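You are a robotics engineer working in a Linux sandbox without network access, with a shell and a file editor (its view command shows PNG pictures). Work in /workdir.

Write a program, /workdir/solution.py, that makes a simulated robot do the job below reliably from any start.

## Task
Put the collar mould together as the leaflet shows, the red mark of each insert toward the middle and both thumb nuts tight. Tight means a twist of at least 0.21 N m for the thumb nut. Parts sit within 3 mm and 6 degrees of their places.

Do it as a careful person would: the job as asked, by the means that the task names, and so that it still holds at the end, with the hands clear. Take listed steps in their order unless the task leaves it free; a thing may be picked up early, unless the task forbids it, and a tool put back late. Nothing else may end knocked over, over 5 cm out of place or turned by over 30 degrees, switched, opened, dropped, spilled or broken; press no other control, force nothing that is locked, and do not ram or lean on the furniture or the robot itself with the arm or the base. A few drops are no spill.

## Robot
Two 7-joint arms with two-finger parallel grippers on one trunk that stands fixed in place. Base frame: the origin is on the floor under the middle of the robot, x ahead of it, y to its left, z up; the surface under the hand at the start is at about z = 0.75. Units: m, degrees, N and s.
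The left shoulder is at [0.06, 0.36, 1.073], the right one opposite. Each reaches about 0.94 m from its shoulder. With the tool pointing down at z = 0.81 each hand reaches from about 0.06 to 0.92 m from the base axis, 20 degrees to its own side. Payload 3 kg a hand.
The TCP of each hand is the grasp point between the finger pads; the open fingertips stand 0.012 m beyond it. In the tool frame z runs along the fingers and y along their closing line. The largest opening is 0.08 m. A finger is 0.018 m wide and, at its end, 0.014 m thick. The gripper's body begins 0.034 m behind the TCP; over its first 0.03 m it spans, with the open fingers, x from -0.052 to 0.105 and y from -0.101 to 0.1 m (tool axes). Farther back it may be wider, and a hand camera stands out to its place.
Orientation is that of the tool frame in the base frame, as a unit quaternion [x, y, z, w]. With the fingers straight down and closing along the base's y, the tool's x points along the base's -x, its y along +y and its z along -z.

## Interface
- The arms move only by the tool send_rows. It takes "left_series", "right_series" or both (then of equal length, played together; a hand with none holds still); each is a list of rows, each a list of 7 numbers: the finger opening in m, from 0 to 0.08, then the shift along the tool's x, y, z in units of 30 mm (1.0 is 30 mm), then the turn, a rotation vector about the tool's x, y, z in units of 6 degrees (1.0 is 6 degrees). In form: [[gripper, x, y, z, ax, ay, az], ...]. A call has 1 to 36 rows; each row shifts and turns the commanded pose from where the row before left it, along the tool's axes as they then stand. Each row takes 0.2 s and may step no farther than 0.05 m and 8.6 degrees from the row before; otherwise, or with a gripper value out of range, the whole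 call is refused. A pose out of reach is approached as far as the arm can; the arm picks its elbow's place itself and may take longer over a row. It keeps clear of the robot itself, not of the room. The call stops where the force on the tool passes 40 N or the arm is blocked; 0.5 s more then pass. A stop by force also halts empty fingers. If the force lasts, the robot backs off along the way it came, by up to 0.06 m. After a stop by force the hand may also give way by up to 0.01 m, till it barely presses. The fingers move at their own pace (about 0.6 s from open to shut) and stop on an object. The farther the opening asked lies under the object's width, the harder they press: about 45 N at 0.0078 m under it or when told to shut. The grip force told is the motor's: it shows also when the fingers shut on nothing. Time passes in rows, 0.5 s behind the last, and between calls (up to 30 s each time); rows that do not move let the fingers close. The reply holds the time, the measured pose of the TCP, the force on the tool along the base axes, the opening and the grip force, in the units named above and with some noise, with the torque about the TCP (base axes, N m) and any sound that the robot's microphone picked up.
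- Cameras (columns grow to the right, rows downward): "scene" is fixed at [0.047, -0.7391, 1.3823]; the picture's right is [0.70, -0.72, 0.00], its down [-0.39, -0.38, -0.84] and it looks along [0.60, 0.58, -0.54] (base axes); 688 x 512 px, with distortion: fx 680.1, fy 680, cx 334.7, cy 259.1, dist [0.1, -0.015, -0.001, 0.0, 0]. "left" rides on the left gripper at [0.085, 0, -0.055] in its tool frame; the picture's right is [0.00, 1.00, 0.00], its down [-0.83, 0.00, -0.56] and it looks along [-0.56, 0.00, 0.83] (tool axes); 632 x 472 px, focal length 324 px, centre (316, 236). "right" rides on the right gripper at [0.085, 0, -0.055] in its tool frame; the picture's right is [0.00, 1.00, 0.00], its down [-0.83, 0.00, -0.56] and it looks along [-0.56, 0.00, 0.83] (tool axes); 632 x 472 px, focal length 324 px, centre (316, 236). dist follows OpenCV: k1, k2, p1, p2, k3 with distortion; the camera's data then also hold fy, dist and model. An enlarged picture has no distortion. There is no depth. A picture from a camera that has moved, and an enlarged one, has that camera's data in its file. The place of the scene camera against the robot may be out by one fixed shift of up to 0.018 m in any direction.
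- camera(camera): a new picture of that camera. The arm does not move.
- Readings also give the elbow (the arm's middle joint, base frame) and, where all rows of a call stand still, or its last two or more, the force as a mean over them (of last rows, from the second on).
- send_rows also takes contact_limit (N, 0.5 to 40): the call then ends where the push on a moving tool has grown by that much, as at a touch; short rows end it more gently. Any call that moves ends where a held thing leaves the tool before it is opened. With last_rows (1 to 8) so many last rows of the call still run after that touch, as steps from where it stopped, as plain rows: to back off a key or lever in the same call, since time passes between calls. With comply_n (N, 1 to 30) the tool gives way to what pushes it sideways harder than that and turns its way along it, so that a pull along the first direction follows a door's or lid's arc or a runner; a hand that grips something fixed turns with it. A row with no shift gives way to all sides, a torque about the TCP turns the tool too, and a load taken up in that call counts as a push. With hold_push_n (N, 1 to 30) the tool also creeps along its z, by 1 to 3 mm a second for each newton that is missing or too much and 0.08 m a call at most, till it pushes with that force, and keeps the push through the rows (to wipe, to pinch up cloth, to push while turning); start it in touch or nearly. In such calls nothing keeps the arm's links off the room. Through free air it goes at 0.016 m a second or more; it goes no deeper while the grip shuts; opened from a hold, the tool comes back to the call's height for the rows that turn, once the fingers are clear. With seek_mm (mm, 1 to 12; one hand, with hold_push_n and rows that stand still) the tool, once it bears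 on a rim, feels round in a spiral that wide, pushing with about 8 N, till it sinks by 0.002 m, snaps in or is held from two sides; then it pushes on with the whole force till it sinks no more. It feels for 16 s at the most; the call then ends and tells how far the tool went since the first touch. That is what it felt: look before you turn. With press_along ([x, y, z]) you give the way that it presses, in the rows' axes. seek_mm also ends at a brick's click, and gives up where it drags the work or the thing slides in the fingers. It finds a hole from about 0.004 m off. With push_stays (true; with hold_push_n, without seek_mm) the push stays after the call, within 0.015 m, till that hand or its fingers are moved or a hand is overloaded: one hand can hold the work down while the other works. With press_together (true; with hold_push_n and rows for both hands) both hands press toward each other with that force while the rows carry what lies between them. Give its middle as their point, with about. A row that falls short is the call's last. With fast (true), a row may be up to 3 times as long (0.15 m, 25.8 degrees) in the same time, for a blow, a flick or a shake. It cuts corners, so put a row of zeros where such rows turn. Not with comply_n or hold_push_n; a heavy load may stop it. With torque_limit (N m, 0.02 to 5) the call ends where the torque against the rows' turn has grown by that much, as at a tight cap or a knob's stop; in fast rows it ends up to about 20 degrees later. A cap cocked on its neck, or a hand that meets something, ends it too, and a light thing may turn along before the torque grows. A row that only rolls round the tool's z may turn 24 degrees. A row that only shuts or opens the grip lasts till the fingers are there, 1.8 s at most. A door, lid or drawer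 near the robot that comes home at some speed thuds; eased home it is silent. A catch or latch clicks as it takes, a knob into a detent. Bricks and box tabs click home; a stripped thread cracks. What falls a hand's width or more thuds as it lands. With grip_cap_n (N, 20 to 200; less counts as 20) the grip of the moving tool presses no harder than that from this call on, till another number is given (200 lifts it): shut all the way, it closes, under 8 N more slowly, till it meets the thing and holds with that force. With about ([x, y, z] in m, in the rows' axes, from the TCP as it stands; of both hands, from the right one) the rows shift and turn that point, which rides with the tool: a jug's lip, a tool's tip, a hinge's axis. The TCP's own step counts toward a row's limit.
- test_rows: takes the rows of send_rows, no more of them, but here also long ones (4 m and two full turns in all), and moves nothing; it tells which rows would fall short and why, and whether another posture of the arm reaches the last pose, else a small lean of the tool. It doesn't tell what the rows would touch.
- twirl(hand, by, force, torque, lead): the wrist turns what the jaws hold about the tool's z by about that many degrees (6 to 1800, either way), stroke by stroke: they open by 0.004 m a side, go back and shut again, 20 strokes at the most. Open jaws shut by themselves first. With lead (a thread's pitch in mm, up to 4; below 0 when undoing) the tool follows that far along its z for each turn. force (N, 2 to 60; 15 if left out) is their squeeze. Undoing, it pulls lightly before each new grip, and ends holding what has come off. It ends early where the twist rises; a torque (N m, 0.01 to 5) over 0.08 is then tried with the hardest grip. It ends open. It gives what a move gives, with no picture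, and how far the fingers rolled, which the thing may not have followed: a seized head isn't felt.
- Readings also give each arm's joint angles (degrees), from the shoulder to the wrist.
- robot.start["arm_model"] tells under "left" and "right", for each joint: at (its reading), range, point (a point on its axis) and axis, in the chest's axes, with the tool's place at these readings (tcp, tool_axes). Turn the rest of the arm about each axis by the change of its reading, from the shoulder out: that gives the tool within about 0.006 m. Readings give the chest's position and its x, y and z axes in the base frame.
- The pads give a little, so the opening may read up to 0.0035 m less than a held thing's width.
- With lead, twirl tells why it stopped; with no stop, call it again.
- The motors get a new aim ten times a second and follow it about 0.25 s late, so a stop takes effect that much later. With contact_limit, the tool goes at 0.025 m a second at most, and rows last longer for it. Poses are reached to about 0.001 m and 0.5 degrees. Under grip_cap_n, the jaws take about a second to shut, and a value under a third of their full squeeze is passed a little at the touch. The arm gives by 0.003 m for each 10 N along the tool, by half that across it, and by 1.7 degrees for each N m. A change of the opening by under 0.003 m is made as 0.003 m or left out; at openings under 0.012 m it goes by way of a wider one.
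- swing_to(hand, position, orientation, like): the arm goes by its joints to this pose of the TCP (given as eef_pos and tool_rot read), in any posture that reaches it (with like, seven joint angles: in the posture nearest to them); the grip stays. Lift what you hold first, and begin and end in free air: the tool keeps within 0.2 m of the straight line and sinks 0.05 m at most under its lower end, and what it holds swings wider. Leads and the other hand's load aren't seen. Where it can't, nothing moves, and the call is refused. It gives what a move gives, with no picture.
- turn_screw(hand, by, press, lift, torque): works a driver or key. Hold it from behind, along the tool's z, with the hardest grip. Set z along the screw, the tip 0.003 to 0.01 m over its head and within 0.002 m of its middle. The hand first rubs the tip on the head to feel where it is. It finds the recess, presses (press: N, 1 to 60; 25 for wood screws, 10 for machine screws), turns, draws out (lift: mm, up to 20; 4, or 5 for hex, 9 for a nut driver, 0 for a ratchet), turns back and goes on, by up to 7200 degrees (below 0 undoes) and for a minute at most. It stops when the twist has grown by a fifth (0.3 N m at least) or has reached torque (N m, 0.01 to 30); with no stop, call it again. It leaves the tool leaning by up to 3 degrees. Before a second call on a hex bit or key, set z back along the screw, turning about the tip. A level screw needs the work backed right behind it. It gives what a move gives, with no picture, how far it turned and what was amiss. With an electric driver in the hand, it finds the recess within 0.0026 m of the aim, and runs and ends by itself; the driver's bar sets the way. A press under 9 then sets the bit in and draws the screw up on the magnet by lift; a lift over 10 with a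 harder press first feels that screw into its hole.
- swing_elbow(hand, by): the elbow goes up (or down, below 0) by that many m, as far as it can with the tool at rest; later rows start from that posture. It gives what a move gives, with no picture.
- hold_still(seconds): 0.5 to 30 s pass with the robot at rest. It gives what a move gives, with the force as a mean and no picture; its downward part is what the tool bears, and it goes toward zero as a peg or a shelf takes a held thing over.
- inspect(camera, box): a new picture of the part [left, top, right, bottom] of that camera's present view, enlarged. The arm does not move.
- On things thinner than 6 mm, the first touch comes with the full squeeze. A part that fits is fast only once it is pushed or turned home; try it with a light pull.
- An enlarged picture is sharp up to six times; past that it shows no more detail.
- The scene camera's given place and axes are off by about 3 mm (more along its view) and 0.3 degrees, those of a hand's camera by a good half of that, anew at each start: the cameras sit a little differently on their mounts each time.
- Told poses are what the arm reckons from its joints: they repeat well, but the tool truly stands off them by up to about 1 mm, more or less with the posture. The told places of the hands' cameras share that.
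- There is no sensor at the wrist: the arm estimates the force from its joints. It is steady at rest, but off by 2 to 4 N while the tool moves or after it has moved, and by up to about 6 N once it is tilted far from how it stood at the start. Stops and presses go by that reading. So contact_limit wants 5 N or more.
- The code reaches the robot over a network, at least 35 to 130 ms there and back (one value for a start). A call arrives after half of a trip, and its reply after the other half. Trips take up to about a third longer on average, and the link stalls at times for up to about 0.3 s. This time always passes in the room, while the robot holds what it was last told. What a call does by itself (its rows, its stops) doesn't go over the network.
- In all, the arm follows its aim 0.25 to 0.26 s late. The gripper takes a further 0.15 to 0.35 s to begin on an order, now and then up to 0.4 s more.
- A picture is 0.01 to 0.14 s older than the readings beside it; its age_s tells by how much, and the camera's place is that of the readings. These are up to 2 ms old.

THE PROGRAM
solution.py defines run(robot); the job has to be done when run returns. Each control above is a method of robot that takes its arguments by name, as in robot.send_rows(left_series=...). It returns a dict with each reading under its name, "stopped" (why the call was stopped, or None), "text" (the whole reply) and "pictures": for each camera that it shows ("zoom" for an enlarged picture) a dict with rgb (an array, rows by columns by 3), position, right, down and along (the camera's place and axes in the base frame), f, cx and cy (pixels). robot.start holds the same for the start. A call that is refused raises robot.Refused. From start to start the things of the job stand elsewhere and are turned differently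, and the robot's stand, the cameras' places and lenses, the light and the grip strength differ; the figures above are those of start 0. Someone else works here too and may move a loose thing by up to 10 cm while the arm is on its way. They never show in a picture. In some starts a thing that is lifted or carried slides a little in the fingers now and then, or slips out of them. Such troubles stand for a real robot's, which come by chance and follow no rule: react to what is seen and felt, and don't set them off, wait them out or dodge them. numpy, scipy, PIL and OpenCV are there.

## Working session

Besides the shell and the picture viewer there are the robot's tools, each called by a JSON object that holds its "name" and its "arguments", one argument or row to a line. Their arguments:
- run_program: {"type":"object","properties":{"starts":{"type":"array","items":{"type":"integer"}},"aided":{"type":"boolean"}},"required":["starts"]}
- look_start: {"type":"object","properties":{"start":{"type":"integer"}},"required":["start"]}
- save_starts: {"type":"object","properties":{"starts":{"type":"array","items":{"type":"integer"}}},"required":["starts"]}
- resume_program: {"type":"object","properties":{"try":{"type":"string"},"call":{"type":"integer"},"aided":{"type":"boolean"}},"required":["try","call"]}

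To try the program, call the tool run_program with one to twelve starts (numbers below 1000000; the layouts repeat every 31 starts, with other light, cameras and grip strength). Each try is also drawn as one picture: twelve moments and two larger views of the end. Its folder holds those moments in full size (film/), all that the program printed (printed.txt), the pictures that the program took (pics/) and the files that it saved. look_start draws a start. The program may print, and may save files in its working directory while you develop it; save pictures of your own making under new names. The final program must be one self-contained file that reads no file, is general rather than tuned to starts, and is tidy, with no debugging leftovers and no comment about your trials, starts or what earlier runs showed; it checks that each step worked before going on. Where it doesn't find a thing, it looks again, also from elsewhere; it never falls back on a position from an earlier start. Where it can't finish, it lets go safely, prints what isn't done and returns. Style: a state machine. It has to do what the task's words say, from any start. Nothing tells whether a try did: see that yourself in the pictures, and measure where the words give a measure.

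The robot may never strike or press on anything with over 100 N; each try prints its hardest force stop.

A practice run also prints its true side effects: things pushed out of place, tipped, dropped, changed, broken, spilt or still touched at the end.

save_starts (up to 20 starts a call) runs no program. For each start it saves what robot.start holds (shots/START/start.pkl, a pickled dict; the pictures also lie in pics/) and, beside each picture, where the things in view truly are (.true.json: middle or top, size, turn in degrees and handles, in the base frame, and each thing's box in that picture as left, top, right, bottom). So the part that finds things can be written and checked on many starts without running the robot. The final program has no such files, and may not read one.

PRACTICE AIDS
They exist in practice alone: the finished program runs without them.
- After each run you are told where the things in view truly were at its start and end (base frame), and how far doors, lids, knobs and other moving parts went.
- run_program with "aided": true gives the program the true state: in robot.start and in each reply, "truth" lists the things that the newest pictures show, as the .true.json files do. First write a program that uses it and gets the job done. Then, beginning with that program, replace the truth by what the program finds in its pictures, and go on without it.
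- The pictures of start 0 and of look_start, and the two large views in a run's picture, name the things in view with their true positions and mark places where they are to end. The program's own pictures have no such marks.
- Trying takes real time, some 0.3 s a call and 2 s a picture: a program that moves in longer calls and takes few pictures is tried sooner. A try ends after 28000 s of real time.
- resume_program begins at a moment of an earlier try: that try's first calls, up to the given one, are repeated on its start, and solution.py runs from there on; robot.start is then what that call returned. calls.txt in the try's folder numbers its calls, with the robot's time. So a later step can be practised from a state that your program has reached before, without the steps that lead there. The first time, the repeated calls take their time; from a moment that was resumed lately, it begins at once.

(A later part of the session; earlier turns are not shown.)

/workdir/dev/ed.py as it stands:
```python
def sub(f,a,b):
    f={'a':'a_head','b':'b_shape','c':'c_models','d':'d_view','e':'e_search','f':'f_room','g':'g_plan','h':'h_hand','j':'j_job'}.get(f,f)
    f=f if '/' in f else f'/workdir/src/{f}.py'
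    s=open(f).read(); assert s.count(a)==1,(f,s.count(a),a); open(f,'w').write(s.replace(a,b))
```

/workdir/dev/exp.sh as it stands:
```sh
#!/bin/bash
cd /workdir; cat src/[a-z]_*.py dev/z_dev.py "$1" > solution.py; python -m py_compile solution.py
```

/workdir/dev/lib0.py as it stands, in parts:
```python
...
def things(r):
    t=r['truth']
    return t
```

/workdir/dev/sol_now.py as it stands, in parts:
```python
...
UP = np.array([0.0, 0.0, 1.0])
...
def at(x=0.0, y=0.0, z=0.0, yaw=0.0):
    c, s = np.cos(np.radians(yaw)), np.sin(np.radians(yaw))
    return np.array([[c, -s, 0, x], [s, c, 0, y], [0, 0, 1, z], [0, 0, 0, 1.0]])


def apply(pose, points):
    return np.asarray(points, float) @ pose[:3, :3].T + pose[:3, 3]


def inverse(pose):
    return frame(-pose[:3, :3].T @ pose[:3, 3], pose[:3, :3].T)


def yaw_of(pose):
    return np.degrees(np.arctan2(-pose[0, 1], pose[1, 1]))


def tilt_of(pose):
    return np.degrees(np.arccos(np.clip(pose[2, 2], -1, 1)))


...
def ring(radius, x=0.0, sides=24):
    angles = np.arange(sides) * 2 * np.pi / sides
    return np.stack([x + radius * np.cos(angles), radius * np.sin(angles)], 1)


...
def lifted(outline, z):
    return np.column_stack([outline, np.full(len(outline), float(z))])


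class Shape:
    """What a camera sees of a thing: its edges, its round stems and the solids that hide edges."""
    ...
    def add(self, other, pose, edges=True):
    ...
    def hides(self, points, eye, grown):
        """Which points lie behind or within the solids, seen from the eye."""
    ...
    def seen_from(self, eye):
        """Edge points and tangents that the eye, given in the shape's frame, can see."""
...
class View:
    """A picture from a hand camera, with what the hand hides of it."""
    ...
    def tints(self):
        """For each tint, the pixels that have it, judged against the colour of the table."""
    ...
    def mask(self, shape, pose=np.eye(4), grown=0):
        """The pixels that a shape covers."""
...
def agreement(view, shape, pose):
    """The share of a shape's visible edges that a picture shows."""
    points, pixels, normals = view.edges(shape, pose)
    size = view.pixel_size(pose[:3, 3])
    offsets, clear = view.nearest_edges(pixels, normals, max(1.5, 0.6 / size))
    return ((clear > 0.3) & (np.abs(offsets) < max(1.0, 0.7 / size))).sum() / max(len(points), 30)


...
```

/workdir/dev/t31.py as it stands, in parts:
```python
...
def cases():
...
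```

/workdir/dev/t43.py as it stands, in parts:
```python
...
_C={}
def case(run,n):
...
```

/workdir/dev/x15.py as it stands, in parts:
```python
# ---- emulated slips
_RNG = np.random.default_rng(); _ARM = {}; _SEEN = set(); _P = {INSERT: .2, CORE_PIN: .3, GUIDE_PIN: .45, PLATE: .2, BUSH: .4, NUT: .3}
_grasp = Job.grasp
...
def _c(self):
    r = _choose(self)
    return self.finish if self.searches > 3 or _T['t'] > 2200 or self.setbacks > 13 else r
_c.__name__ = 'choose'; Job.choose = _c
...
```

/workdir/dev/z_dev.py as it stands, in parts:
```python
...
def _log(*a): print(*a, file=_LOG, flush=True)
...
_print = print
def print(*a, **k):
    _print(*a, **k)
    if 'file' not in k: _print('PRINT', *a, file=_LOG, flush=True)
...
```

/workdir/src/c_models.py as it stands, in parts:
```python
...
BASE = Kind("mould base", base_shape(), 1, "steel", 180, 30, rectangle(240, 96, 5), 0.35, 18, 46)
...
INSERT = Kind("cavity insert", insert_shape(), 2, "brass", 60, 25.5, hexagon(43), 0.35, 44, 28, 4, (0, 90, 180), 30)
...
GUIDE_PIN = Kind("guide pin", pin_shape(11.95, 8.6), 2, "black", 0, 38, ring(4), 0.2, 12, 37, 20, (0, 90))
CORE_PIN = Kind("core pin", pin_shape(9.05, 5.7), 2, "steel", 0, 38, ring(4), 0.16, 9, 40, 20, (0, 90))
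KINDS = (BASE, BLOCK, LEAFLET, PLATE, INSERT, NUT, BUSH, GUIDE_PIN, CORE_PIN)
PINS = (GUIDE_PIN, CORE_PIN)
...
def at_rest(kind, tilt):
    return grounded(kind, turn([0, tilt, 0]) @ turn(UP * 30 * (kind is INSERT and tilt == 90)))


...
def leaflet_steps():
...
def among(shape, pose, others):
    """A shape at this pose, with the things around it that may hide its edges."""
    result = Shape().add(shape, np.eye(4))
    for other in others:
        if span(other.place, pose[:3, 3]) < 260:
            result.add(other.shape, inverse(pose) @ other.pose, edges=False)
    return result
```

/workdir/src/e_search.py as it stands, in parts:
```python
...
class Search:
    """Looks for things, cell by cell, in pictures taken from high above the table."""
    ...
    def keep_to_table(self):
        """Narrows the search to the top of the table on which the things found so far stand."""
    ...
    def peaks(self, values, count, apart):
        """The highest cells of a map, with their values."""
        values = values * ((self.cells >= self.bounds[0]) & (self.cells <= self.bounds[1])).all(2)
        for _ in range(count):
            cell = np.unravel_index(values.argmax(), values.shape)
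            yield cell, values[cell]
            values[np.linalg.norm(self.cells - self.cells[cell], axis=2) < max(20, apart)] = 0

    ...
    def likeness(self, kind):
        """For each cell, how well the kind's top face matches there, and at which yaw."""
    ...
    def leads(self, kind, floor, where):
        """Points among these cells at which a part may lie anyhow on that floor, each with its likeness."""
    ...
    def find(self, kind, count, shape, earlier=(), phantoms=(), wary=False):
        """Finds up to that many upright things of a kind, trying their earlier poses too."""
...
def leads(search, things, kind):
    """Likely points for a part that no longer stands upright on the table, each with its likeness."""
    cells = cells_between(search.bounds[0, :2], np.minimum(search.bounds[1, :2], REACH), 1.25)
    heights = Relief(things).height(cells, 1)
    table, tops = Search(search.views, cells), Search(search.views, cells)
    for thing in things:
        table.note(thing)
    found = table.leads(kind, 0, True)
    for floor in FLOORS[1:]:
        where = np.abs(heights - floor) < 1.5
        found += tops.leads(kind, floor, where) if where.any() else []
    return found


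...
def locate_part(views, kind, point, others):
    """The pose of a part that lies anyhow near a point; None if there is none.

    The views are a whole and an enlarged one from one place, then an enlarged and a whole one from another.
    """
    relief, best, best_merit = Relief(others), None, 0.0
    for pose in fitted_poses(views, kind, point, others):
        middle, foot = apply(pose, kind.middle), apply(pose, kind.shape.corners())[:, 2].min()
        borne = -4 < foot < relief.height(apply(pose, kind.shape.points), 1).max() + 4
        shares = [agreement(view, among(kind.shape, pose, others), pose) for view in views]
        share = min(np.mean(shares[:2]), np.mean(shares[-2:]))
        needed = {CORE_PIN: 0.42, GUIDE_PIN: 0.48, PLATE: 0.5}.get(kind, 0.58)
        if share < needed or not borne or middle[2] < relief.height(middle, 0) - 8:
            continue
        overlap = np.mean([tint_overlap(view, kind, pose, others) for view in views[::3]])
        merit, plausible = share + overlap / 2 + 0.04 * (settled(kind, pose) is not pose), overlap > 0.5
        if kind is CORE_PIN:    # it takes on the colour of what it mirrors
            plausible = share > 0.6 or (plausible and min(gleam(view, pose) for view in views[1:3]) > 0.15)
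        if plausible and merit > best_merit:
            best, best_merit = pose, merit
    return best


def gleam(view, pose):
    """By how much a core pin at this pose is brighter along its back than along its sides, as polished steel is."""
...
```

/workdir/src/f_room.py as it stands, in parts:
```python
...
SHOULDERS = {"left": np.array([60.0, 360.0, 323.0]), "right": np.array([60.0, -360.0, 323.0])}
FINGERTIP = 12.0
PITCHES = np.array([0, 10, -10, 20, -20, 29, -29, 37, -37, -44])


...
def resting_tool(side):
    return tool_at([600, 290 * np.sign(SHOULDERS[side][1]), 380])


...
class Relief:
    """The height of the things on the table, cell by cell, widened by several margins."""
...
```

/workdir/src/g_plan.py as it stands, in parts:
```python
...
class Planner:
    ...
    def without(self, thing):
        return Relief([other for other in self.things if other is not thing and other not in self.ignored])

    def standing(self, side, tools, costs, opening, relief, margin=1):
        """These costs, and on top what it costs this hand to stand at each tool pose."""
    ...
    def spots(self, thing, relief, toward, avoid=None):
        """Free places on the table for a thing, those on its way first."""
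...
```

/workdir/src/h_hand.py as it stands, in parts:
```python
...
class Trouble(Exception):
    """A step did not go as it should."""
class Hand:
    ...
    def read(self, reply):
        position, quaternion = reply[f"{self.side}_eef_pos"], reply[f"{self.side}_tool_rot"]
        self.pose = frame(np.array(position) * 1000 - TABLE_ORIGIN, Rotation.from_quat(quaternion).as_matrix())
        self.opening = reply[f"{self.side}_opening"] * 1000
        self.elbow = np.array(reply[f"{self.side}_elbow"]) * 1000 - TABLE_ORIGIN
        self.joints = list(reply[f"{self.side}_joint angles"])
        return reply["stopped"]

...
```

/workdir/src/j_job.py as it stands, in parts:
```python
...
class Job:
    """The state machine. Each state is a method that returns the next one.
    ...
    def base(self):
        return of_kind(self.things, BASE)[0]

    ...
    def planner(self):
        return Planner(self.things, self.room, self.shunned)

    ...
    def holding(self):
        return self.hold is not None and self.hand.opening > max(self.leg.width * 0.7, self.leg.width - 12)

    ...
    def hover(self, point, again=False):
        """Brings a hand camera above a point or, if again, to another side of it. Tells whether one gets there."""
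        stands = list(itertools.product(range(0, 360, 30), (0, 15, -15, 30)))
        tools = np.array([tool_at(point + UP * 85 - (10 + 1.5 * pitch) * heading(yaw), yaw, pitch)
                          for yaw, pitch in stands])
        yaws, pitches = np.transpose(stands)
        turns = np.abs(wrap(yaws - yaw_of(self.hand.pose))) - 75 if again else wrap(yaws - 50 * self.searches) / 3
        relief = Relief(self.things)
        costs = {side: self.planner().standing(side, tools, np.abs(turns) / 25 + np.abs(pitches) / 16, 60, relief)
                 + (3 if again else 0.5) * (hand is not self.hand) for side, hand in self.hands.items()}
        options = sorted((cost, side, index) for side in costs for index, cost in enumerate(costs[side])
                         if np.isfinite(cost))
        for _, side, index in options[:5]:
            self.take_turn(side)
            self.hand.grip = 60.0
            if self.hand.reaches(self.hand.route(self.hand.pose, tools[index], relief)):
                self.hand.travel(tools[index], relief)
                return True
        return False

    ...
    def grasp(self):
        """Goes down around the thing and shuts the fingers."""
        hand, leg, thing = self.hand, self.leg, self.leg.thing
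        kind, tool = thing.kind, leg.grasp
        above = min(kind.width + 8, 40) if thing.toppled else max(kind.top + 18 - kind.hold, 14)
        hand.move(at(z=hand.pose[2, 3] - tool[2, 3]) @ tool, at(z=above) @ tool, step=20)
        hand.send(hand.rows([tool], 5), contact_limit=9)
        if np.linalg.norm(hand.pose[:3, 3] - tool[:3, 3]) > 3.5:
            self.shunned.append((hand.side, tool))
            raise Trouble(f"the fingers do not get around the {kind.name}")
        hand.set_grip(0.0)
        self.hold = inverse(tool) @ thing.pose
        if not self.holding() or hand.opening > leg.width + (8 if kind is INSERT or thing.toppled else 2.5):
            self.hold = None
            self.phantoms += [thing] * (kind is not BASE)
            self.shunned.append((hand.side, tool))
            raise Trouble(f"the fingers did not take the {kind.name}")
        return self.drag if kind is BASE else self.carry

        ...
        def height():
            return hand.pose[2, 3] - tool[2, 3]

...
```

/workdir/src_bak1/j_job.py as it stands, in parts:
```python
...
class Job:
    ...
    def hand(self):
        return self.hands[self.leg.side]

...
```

View /workdir/dev/v.png

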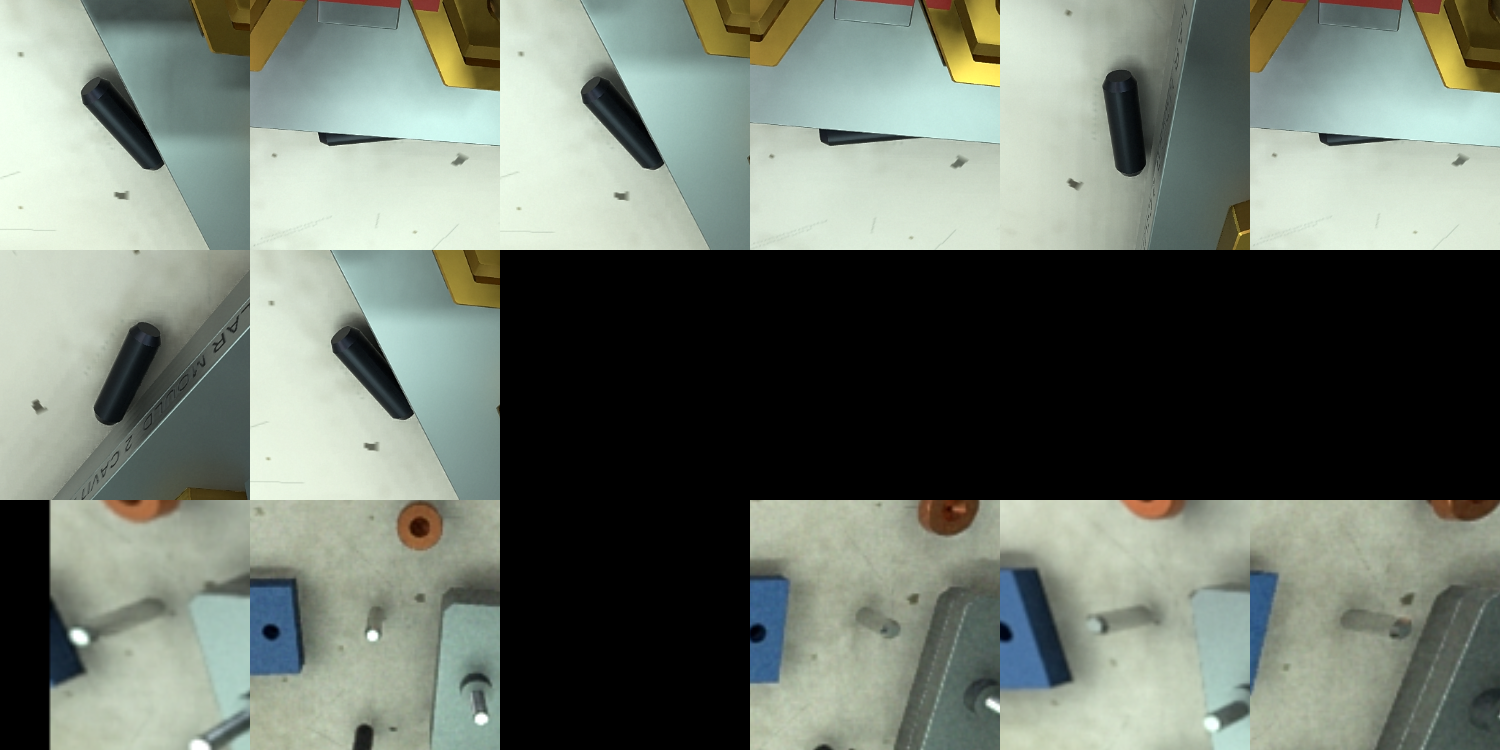

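```bash
cd /workdir/dev && cat t61.py; python - <<'E'
import re,glob,collections
D=collections.defaultdict(list)
for f in glob.glob('/workdir/runs/0[34]*/log.txt'):
    kind=None;L=open(f).read().split('\n')
    for i,l in enumerate(L):
        m=re.match(r'  leg (core pin|guide pin) \w+ cost \S+ grasp \(\S+ \S+ (\S+)',l)
        if l.startswith('  leg'): kind=(m.group(1),'low' if float(m.group(2))<30 else 'up') if m else None
        if l.startswith('CARRY') and kind and L[i-1].startswith('  #') and 'send_1' in L[i-1] and any(x.startswith('GRASP') for x in L[i-6:i]):
            D[kind].append(float(re.search(r' o(\S+)',L[i-1]).group(1)))
for k,v in D.items(): print(k,sorted(collections.Counter(v).items()))
E
```

```text
from t43 import *
import t43
cv2.setNumThreads(1)
for run in sys.argv[1:]:
    t43._C.clear(); case(run,0); C=t43._C[run][1]
    for n,c in enumerate(C):
        if c[1]!='core pin' or (run=='038_start63' and n>75): continue
        V,kind,point,O,res,T=case(run,n)
        r=locate_part(V,kind,point,O)
        m=point if r is None else apply(r,kind.middle)
        d=min([(np.linalg.norm(t[0]-m),t[1]) for t in T],default=(999,0))
        if r is not None or d[0]<25: print(run,n,'old',res is not None,'new',r is not None,'d %.0f'%d[0],'tilt',d[1],'%.0f'%tilt_of(r) if r is not None else '',flush=True)
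('core pin', 'up') [(7.6, 2), (7.7, 17), (7.8, 36), (7.9, 33), (8.0, 54), (8.1, 31), (8.2, 14), (8.3, 12), (8.4, 2), (40.0, 1)]
('guide pin', 'up') [(10.6, 2), (10.7, 6), (10.8, 12), (10.9, 40), (11.0, 54), (11.1, 25), (11.2, 36), (11.3, 14), (11.4, 5)]
('core pin', 'low') [(7.6, 2), (7.7, 6), (7.8, 2), (7.9, 2), (8.0, 3), (8.1, 1), (11.0, 4)]
('guide pin', 'low') [(10.6, 2), (10.7, 1), (10.8, 6), (10.9, 3), (11.0, 4), (11.1, 4), (11.2, 3), (40.2, 1), (40.3, 1)]
```

```bash
cd /workdir/dev && cat > t71.py <<'E'
from t43 import *
for d in sorted(glob.glob('/workdir/runs/0[34]*/cases.pkl')):
    run=d.split('/')[-2]
    try: C=pickle.load(open(d,'rb'))
    except Exception: continue
    for n,c in enumerate(C):
        if c[1]=='core pin' and c[5] is not None:
            V,kind,point,O,res,T=case(run,n); m=apply(res,kind.middle)
            dist=min([np.linalg.norm(t-m) for t,_ in T]+[999])
            bl=[(v.mask(kind.shape,res)&v.tints['black']).sum()/max(1,v.mask(kind.shape,res).sum()) for v in V[::3]]
            sh=[agreement(v,among(kind.shape,res,O),res) for v in V]
            print(run,n,'TRUE ' if dist<5 else 'false','z%.0f t%.0f'%(m[2],tilt_of(res)),'black',np.round(bl,2),'share %.2f'%min(np.mean(sh[:2]),np.mean(sh[2:])))
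    import t43; t43._C.clear()
E
python t71.py 2>&1 | sort -k3,3 -s | cut -c1-110 | tail -90
```

```text
030_start11 2 TRUE  z45 t75 black [0.27 0.14] share 0.59
030_start5 0 TRUE  z5 t90 black [0.03 0.06] share 0.65
030_start5 3 TRUE  z5 t91 black [0.02 0.02] share 0.65
030_start5 4 TRUE  z5 t84 black [0. 0.] share 0.55
030_start9 1 TRUE  z5 t90 black [0.   0.02] share 0.71
034_start20 45 TRUE  z4 t91 black [0.18 0.06] share 0.52
034_start20 84 TRUE  z4 t91 black [0.11 0.17] share 0.67
034_start5 19 TRUE  z21 t15 black [0.18 0.03] share 0.74
034_start5 20 TRUE  z5 t90 black [0.02 0.03] share 0.56
034_start5 21 TRUE  z5 t90 black [0. 0.] share 0.64
044_start131 0 TRUE  z5 t92 black [0.04 0.3 ] share 0.62
044_start131 1 TRUE  z6 t92 black [0.   0.02] share 0.56
046_start210 1 TRUE  z24 t0 black [0.03 0.04] share 0.80
047_start215 1 TRUE  z3 t87 black [0.   0.01] share 0.62
047_start215 2 TRUE  z5 t90 black [0.04 0.03] share 0.53
047_start215 3 TRUE  z5 t94 black [0.15 0.07] share 0.60
047_start215 4 TRUE  z4 t91 black [0. 0.] share 0.66
047_start218 0 TRUE  z36 t88 black [0.5  0.41] share 0.52
047_start218 1 TRUE  z5 t90 black [0.01 0.  ] share 0.65
047_start220 0 TRUE  z3 t90 black [0.04 0.01] share 0.63
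047_start220 1 TRUE  z4 t90 black [0.08 0.  ] share 0.61
047_start228 18 TRUE  z5 t90 black [0.12 0.02] share 0.62
047_start228 19 TRUE  z5 t90 black [0.02 0.01] share 0.64
038_start63 94 false z4 t94 black [0.   0.02] share 0.80
038_start63 95 false z26 t90 black [0.57 0.36] share 0.66
047_start212 44 false z2 t89 black [0. 0.] share 0.72
047_start212 96 false z20 t91 black [0. 0.] share 0.43
047_start212 97 false z9 t68 black [0.01 0.  ] share 0.48
047_start228 2 false z7 t92 black [0.98 0.96] share 0.72
047_start228 3 false z9 t92 black [0.99 0.98] share 0.47
047_start228 6 false z7 t89 black [0.97 0.99] share 0.74
047_start228 7 false z6 t85 black [0.98 0.97] share 0.66
047_start228 9 false z5 t85 black [0.98 0.98] share 0.73
047_start228 10 false z7 t90 black [1.   0.99] share 0.70
```

```bash
cd /workdir && cp -r src src_bak8 && cd dev && python - <<'E'
from ed import sub
sub('d', '''        grey = (np.abs(red) < 0.3) & (np.abs(blue) < 0.3)
        return {''', '''        grey = (np.abs(red) < 0.3) & (np.abs(blue) < 0.3)
        green = cv2.GaussianBlur(self.rgb[..., 1], (0, 0), 0.8)
        dim = green < 0.92 * cv2.medianBlur(green.astype(np.uint8), 31)
        return {''')
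sub('d', '''"table": (light > -0.35) & (np.abs(red) < 0.15) & (np.abs(blue) < 0.2)}''', '''"table": (light > -0.35) & (np.abs(red) < 0.15) & (np.abs(blue) < 0.2), "dim": dim}''')
sub('e', '''        levels = (5, 20, 36) if kind is GUIDE_PIN else (kind.top,)
''', '''        levels = (5, 20, 36) if small and not kind.period else (kind.top,)
''')
E
cat > t72.py <<'E'
from dv import *
import time
S=pickle.load(open('/workdir/runs/047_start212/sh.pkl','rb'))
groups=[];cur=[]
for i,s in enumerate(S):
    if s[0]=='survey': cur.append(i)
    elif cur: groups.append(cur); cur=[]
ms=Shape().add(BASE.shape,np.eye(4))
for seat in leaflet_steps()[:3]: ms.add(seat.kind.shape,seat.offset)
for g in groups[1:]:
    V=[View(*S[i][1:5]) for i in g]
    s=Search(V)
    for k,n in zip(KINDS,(1,1,1,1,0,2,1,2,0)):
        s.find(k,n,ms if k is BASE else k.shape,wary=True)
        if k is BASE: s.keep_to_table()
    t=time.time()
    L=s.likeness(replace(CORE_PIN,tint='dim'))[0]
    print(len(V),[(round(float(v),2),s.cells[c][:2]) for c,v in s.peaks(L,5,9)],time.time()-t)
    print('  ',sorted([(round(float(v),2),*p.round().astype(int).tolist()) for v,p in leads(s,s.things,CORE_PIN)],reverse=True)[:8])
E
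python t72.py; grep -n "def leads" -A16 ../src/e_search.py | grep -n "replace\|matching(ring"; python -c "
from dv import *
for k in KINDS: print(k.name, np.linalg.norm(k.face,axis=1).max(), 0.47*k.width)"
```

```text
6 [(0.74, array([ 477.5, -185. ])), (0.54, array([ 547.5, -365. ])), (0.52, array([550. ,  92.5])), (0.51, array([ 457.5, -415. ])), (0.51, array([ 332.5, -235. ]))] 0.46288514137268066
   [(0.45, 312, -217, 4), (0.44, 348, 400, 4), (0.44, 316, 316, 4), (0.43, 532, 27, 34), (0.43, 478, -228, 22), (0.43, 294, 426, 4), (0.41, 493, -61, 34), (0.36, 636, 64, 34)]
10 [(0.77, array([ 477.5, -185. ])), (0.56, array([ 552.5, -347.5])), (0.55, array([ 332.5, -235. ])), (0.5, array([ 572.5, -345. ])), (0.49, array([380., 350.]))] 0.7698280811309814
   [(0.48, 346, 398, 4), (0.44, 477, -231, 22), (0.43, 514, 27, 34), (0.42, 300, 407, 4), (0.39, 493, -61, 34), (0.36, 482, -220, 4), (0.35, 534, 27, 34), (0.35, 293, 427, 4)]
10 [(0.77, array([ 477.5, -185. ])), (0.6, array([ 457.5, -417.5])), (0.58, array([ 555. , -347.5])), (0.52, array([ 332.5, -235. ])), (0.5, array([620., 240.]))] 0.7809047698974609
   [(0.48, 346, 398, 4), (0.46, 482, -228, 22), (0.43, 514, 28, 34), (0.42, 294, 427, 4), (0.38, 493, -61, 34), (0.34, 520, 27, 46), (0.33, 288, -374, 4), (0.32, 634, 67, 34)]
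10 [(0.77, array([ 477.5, -185. ])), (0.58, array([ 570., -345.])), (0.54, array([ 332.5, -235. ])), (0.51, array([622.5, 242.5])), (0.51, array([ 550., -350.]))] 0.8075742721557617
   [(0.53, 343, 398, 4), (0.44, 477, -231, 22), (0.41, 513, 27, 34), (0.38, 493, -62, 34), (0.36, 534, 27, 34), (0.36, 293, -453, 4), (0.35, 300, 406, 4), (0.35, 293, 428, 4)]
10 [(0.74, array([ 477.5, -185. ])), (0.58, array([ 552.5, -347.5])), (0.48, array([ 457.5, -245. ])), (0.48, array([387.5, 212.5])), (0.48, array([ 547.5, -195. ]))] 0.7510905265808105
   [(0.48, 346, 398, 4), (0.43, 476, 39, 34), (0.42, 308, -630, 4), (0.4, 480, -228, 22), (0.38, 293, 427, 4), (0.37, 293, -454, 4), (0.35, 497, 37, 34), (0.34, 474, 38, 46)]
6:131-            outline = replace(kind, shape=Shape().loop(face, level, 1), face=face, top=level, period=period)
13:138-            likeness = matching(kind.face, 180) if kind is PLATE else matching(ring(0.47 * kind.width), 0)
mould base 127.47156545677157 8.459999999999999
pin block 101.39033484509261 0.0
leaflet 6.000000000000001 0.0
cover plate 118.35962149314267 26.32
cavity insert 24.82606157515391 20.68
thumb nut 14.000000000000002 14.334999999999999
sprue bush 11.0 11.28
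guide pin 4.0 5.64
core pin 4.0 4.2299999999999995
```

```bash
cd /workdir/dev && python - <<'E'
from ed import sub
sub('e', '''    """Likely points for a part that no longer stands upright on the table, each with its likeness."""''', '''    """Likely points for a part that the search has missed, each with its likeness."""''')
sub('e', '''    found = table.leads(kind, 0, True)
''', '''    found = table.leads(kind, 0, True)
    if kind in PINS:
        upright = search.peaks(search.likeness(replace(kind, tint="dim"))[0], 2, kind.width)
        found += [(value - 0.25, search.cells[cell] + kind.middle) for cell, value in upright]
''')
sub('e', '''        if kind is CORE_PIN:    # it takes on the colour of what it mirrors
            plausible = share > 0.6 or (plausible and min(gleam(view, pose) for view in views[1:3]) > 0.15)
''', '''        if kind is CORE_PIN:    # it takes on the colour of what it mirrors, but is never black like a guide pin
            plausible = share > 0.6 or (plausible and min(gleam(view, pose) for view in views[1:3]) > 0.15)
            plausible &= any(view.tints["black"][view.mask(kind.shape, pose)].mean() < 0.8 for view in views[::3])
''')
sub('j', '''        if not self.holding() or hand.opening > leg.width + (8 if kind is INSERT or thing.toppled else 2.5):
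''', '''        slack = 1 if kind in PINS else 8 if kind is INSERT or thing.toppled else 2.5
        if not self.holding() or hand.opening > leg.width + slack:
''')
sub('j', '''        relief = Relief(self.things)
        costs = {side: self.planner().standing(side, tools, np.abs(turns) / 25 + np.abs(pitches) / 16, 60, relief)
                 + (3 if again else 0.5) * (hand is not self.hand) for side, hand in self.hands.items()}
''', '''        relief, around = Relief(self.things), among(Shape(), at(*point), self.things)
        floor = lifted(ring(12, sides=8), min(0, relief.height(point, 0) + 6 - point[2]))
        hidden = np.array([around.hides(floor, apply(tool, CAMERA) - point, 0).mean() for tool in tools])
        fees = np.abs(turns) / 25 + np.abs(pitches) / 16 + 8 * hidden
        costs = {side: self.planner().standing(side, tools, fees, 60, relief)
                 + (3 if again else 0.5) * (hand is not self.hand) for side, hand in self.hands.items()}
''')
sub('f', '''FINGERTIP = 12.0
''', '''FINGERTIP = 12.0
CAMERA = (85.0, 0.0, -55.0)     # in the tool's frame
''')
E
cat > t73.py <<'E'
from t43 import *
import time, types
# hover choice around the pin that lay beside the base
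V,kind,point,O,res,T=case('047_start215',7)
class H:
    def __init__(s,side): s.side=side; s.pose=resting_tool(side); s.grip=60
    def route(s,*a): return []
    def reaches(s,p): return True
    def travel(s,t,r): s.pose=t
j=Job.__new__(Job); j.things=O; j.hands={s:H(s) for s in SHOULDERS}; j.hand=j.hands['right']; j.searches=0; j.shunned=[]; j.room=np.array([[540,-380],[830,420.]])
P=at(726,2,0,37)@at_rest(GUIDE_PIN,90); sh=among(GUIDE_PIN.shape,P,O)
for pt in (point,np.array([715,1.5,25]),np.array([692,51,40.])):
  for s in (0,1,2):
    j.searches=s; o=[]
    for again in (False,True):
        t=time.time(); j.hover(pt,again); eye=apply(j.hand.pose,CAMERA)
        o.append((j.hand.side,round(yaw_of(j.hand.pose)),len(sh.seen_from(apply(inverse(P),eye))[0]),round(time.time()-t,2)))
    print(pt,s,o)
for run,n in (('047_start228',2),('047_start228',6),('047_start228',10),('047_start218',0),('047_start228',18),('030_start11',2)):
    V,kind,point,O,res,T=case(run,n); r=locate_part(V,kind,point,O); print(run,n,None if r is None else apply(r,kind.middle).round(),T)
E
python t73.py; python t72.py | cut -c1-170
```

```text
[726.75   1.75   6.  ] 0 [('right', 30, 115, 0.04), ('right', 90, 114, 0.04)]
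[726.75   1.75   6.  ] 1 [('right', 60, 115, 0.04), ('right', 120, 108, 0.04)]
[726.75   1.75   6.  ] 2 [('right', 90, 114, 0.04), ('right', 30, 115, 0.04)]
[715.    1.5  25. ] 0 [('right', 30, 114, 0.04), ('right', 90, 114, 0.04)]
[715.    1.5  25. ] 1 [('right', 60, 115, 0.04), ('right', 120, 115, 0.04)]
[715.    1.5  25. ] 2 [('right', 90, 114, 0.04), ('right', 30, 114, 0.04)]
[692.  51.  40.] 0 [('right', 120, 107, 0.04), ('right', 180, 115, 0.04)]
[692.  51.  40.] 1 [('right', 120, 107, 0.04), ('right', 180, 115, 0.04)]
[692.  51.  40.] 2 [('right', 120, 107, 0.04), ('right', 180, 115, 0.04)]
047_start228 2 None [(array([747., -17.,  36.]), 0), (array([649.,  22.,   4.]), 90)]
047_start228 6 None [(array([775.,   0.,  36.]), 0), (array([649.,  22.,   4.]), 90)]
047_start228 10 None [(array([775.,   0.,  36.]), 0), (array([649.,  22.,   4.]), 90)]
047_start218 0 [759. -91.  36.] [(array([761., -91.,  35.]), 90), (array([ 726., -311.,   24.]), 0)]
047_start228 18 [649.  21.   5.] [(array([775.,   0.,  36.]), 0), (array([649.,  22.,   4.]), 90)]
030_start11 2 [688.  78.  45.] [(array([688.,  78.,  45.]), 76), (array([ 699., -189.,   24.]), 0)]
6 [(0.74, array([ 477.5, -185. ])), (0.54, array([ 547.5, -365. ])), (0.52, array([550. ,  92.5])), (0.51, array([ 457.5, -415. ])), (0.51, array([ 332.5, -235. ]))] 0.53
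   [(0.49, 478, -185, 20), (0.45, 312, -217, 4), (0.44, 348, 400, 4), (0.44, 316, 316, 4), (0.43, 532, 27, 34), (0.43, 478, -228, 22), (0.43, 294, 426, 4), (0.41, 493, -6
10 [(0.77, array([ 477.5, -185. ])), (0.56, array([ 552.5, -347.5])), (0.55, array([ 332.5, -235. ])), (0.5, array([ 572.5, -345. ])), (0.49, array([380., 350.]))] 0.7285
   [(0.52, 478, -185, 20), (0.48, 346, 398, 4), (0.44, 477, -231, 22), (0.43, 514, 27, 34), (0.42, 300, 407, 4), (0.39, 493, -61, 34), (0.36, 482, -220, 4), (0.35, 534, 2
10 [(0.77, array([ 477.5, -185. ])), (0.6, array([ 457.5, -417.5])), (0.58, array([ 555. , -347.5])), (0.52, array([ 332.5, -235. ])), (0.5, array([620., 240.]))] 0.79908
   [(0.52, 478, -185, 20), (0.48, 346, 398, 4), (0.46, 482, -228, 22), (0.43, 514, 28, 34), (0.42, 294, 427, 4), (0.38, 493, -61, 34), (0.35, 458, -418, 20), (0.34, 520, 
10 [(0.77, array([ 477.5, -185. ])), (0.58, array([ 570., -345.])), (0.54, array([ 332.5, -235. ])), (0.51, array([622.5, 242.5])), (0.51, array([ 550., -350.]))] 0.83095
   [(0.53, 343, 398, 4), (0.52, 478, -185, 20), (0.44, 477, -231, 22), (0.41, 513, 27, 34), (0.38, 493, -62, 34), (0.36, 534, 27, 34), (0.36, 293, -453, 4), (0.35, 300, 4
10 [(0.74, array([ 477.5, -185. ])), (0.58, array([ 552.5, -347.5])), (0.48, array([ 457.5, -245. ])), (0.48, array([387.5, 212.5])), (0.48, array([ 547.5, -195. ]))] 0.7
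   [(0.49, 478, -185, 20), (0.48, 346, 398, 4), (0.43, 476, 39, 34), (0.42, 308, -630, 4), (0.4, 480, -228, 22), (0.38, 293, 427, 4), (0.37, 293, -454, 4), (0.35, 497, 37
```

```bash
cd /workdir && sed -e 's/_P = {INSERT: .2, CORE_PIN: .3, GUIDE_PIN: .45, PLATE: .2, BUSH: .4, NUT: .3}/_P = {INSERT: .15, CORE_PIN: .3, GUIDE_PIN: .3, PLATE: .1, BUSH: .35, NUT: .25}/' -e "s/_T\['t'\] > 2200/_T['t'] > 1700/" dev/x15.py > dev/x16.py && cat >> dev/x16.py <<'E'
_g2 = Job.grasp; _UP = {'left': 1 if _RNG.random() < .5 else 0}
def _gg(self):
    r = _g2(self); leg = self.leg
    if _UP['left'] and leg.seat and leg.thing.kind is CORE_PIN and not leg.thing.toppled and not _ARM:
        pl = self.planner(); rel = pl.without(leg.thing)
        for spot in pl.spots(leg.thing, rel, self.base.place)[int(_RNG.integers(0, 30)):]:
            goal = at(*spot[:3, 3], yaw_of(leg.start))
            if np.isfinite(pl.standing(leg.side, (goal @ inverse(self.hold))[None], np.zeros(1), 21, rel)[0]):
                self.leg = replace(leg, goal=goal, seat=None); _UP['left'] = 0; _UP['go'] = True; break
    return r
_gg.__name__ = 'grasp'; Job.grasp = _gg
_rel = Job.release
def _r(self):
    r = _rel(self)
    if _UP.pop('go', False):
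        self.things.remove(self.leg.thing); self.lost_at = self.base.place + UP * 90; _print('DROP upright'); _log('DROP upright'); raise Trouble('slip')
    return r
_r.__name__ = 'release'; Job.release = _r
E
dev/exp.sh dev/x16.py
```

```text
(no output)
```

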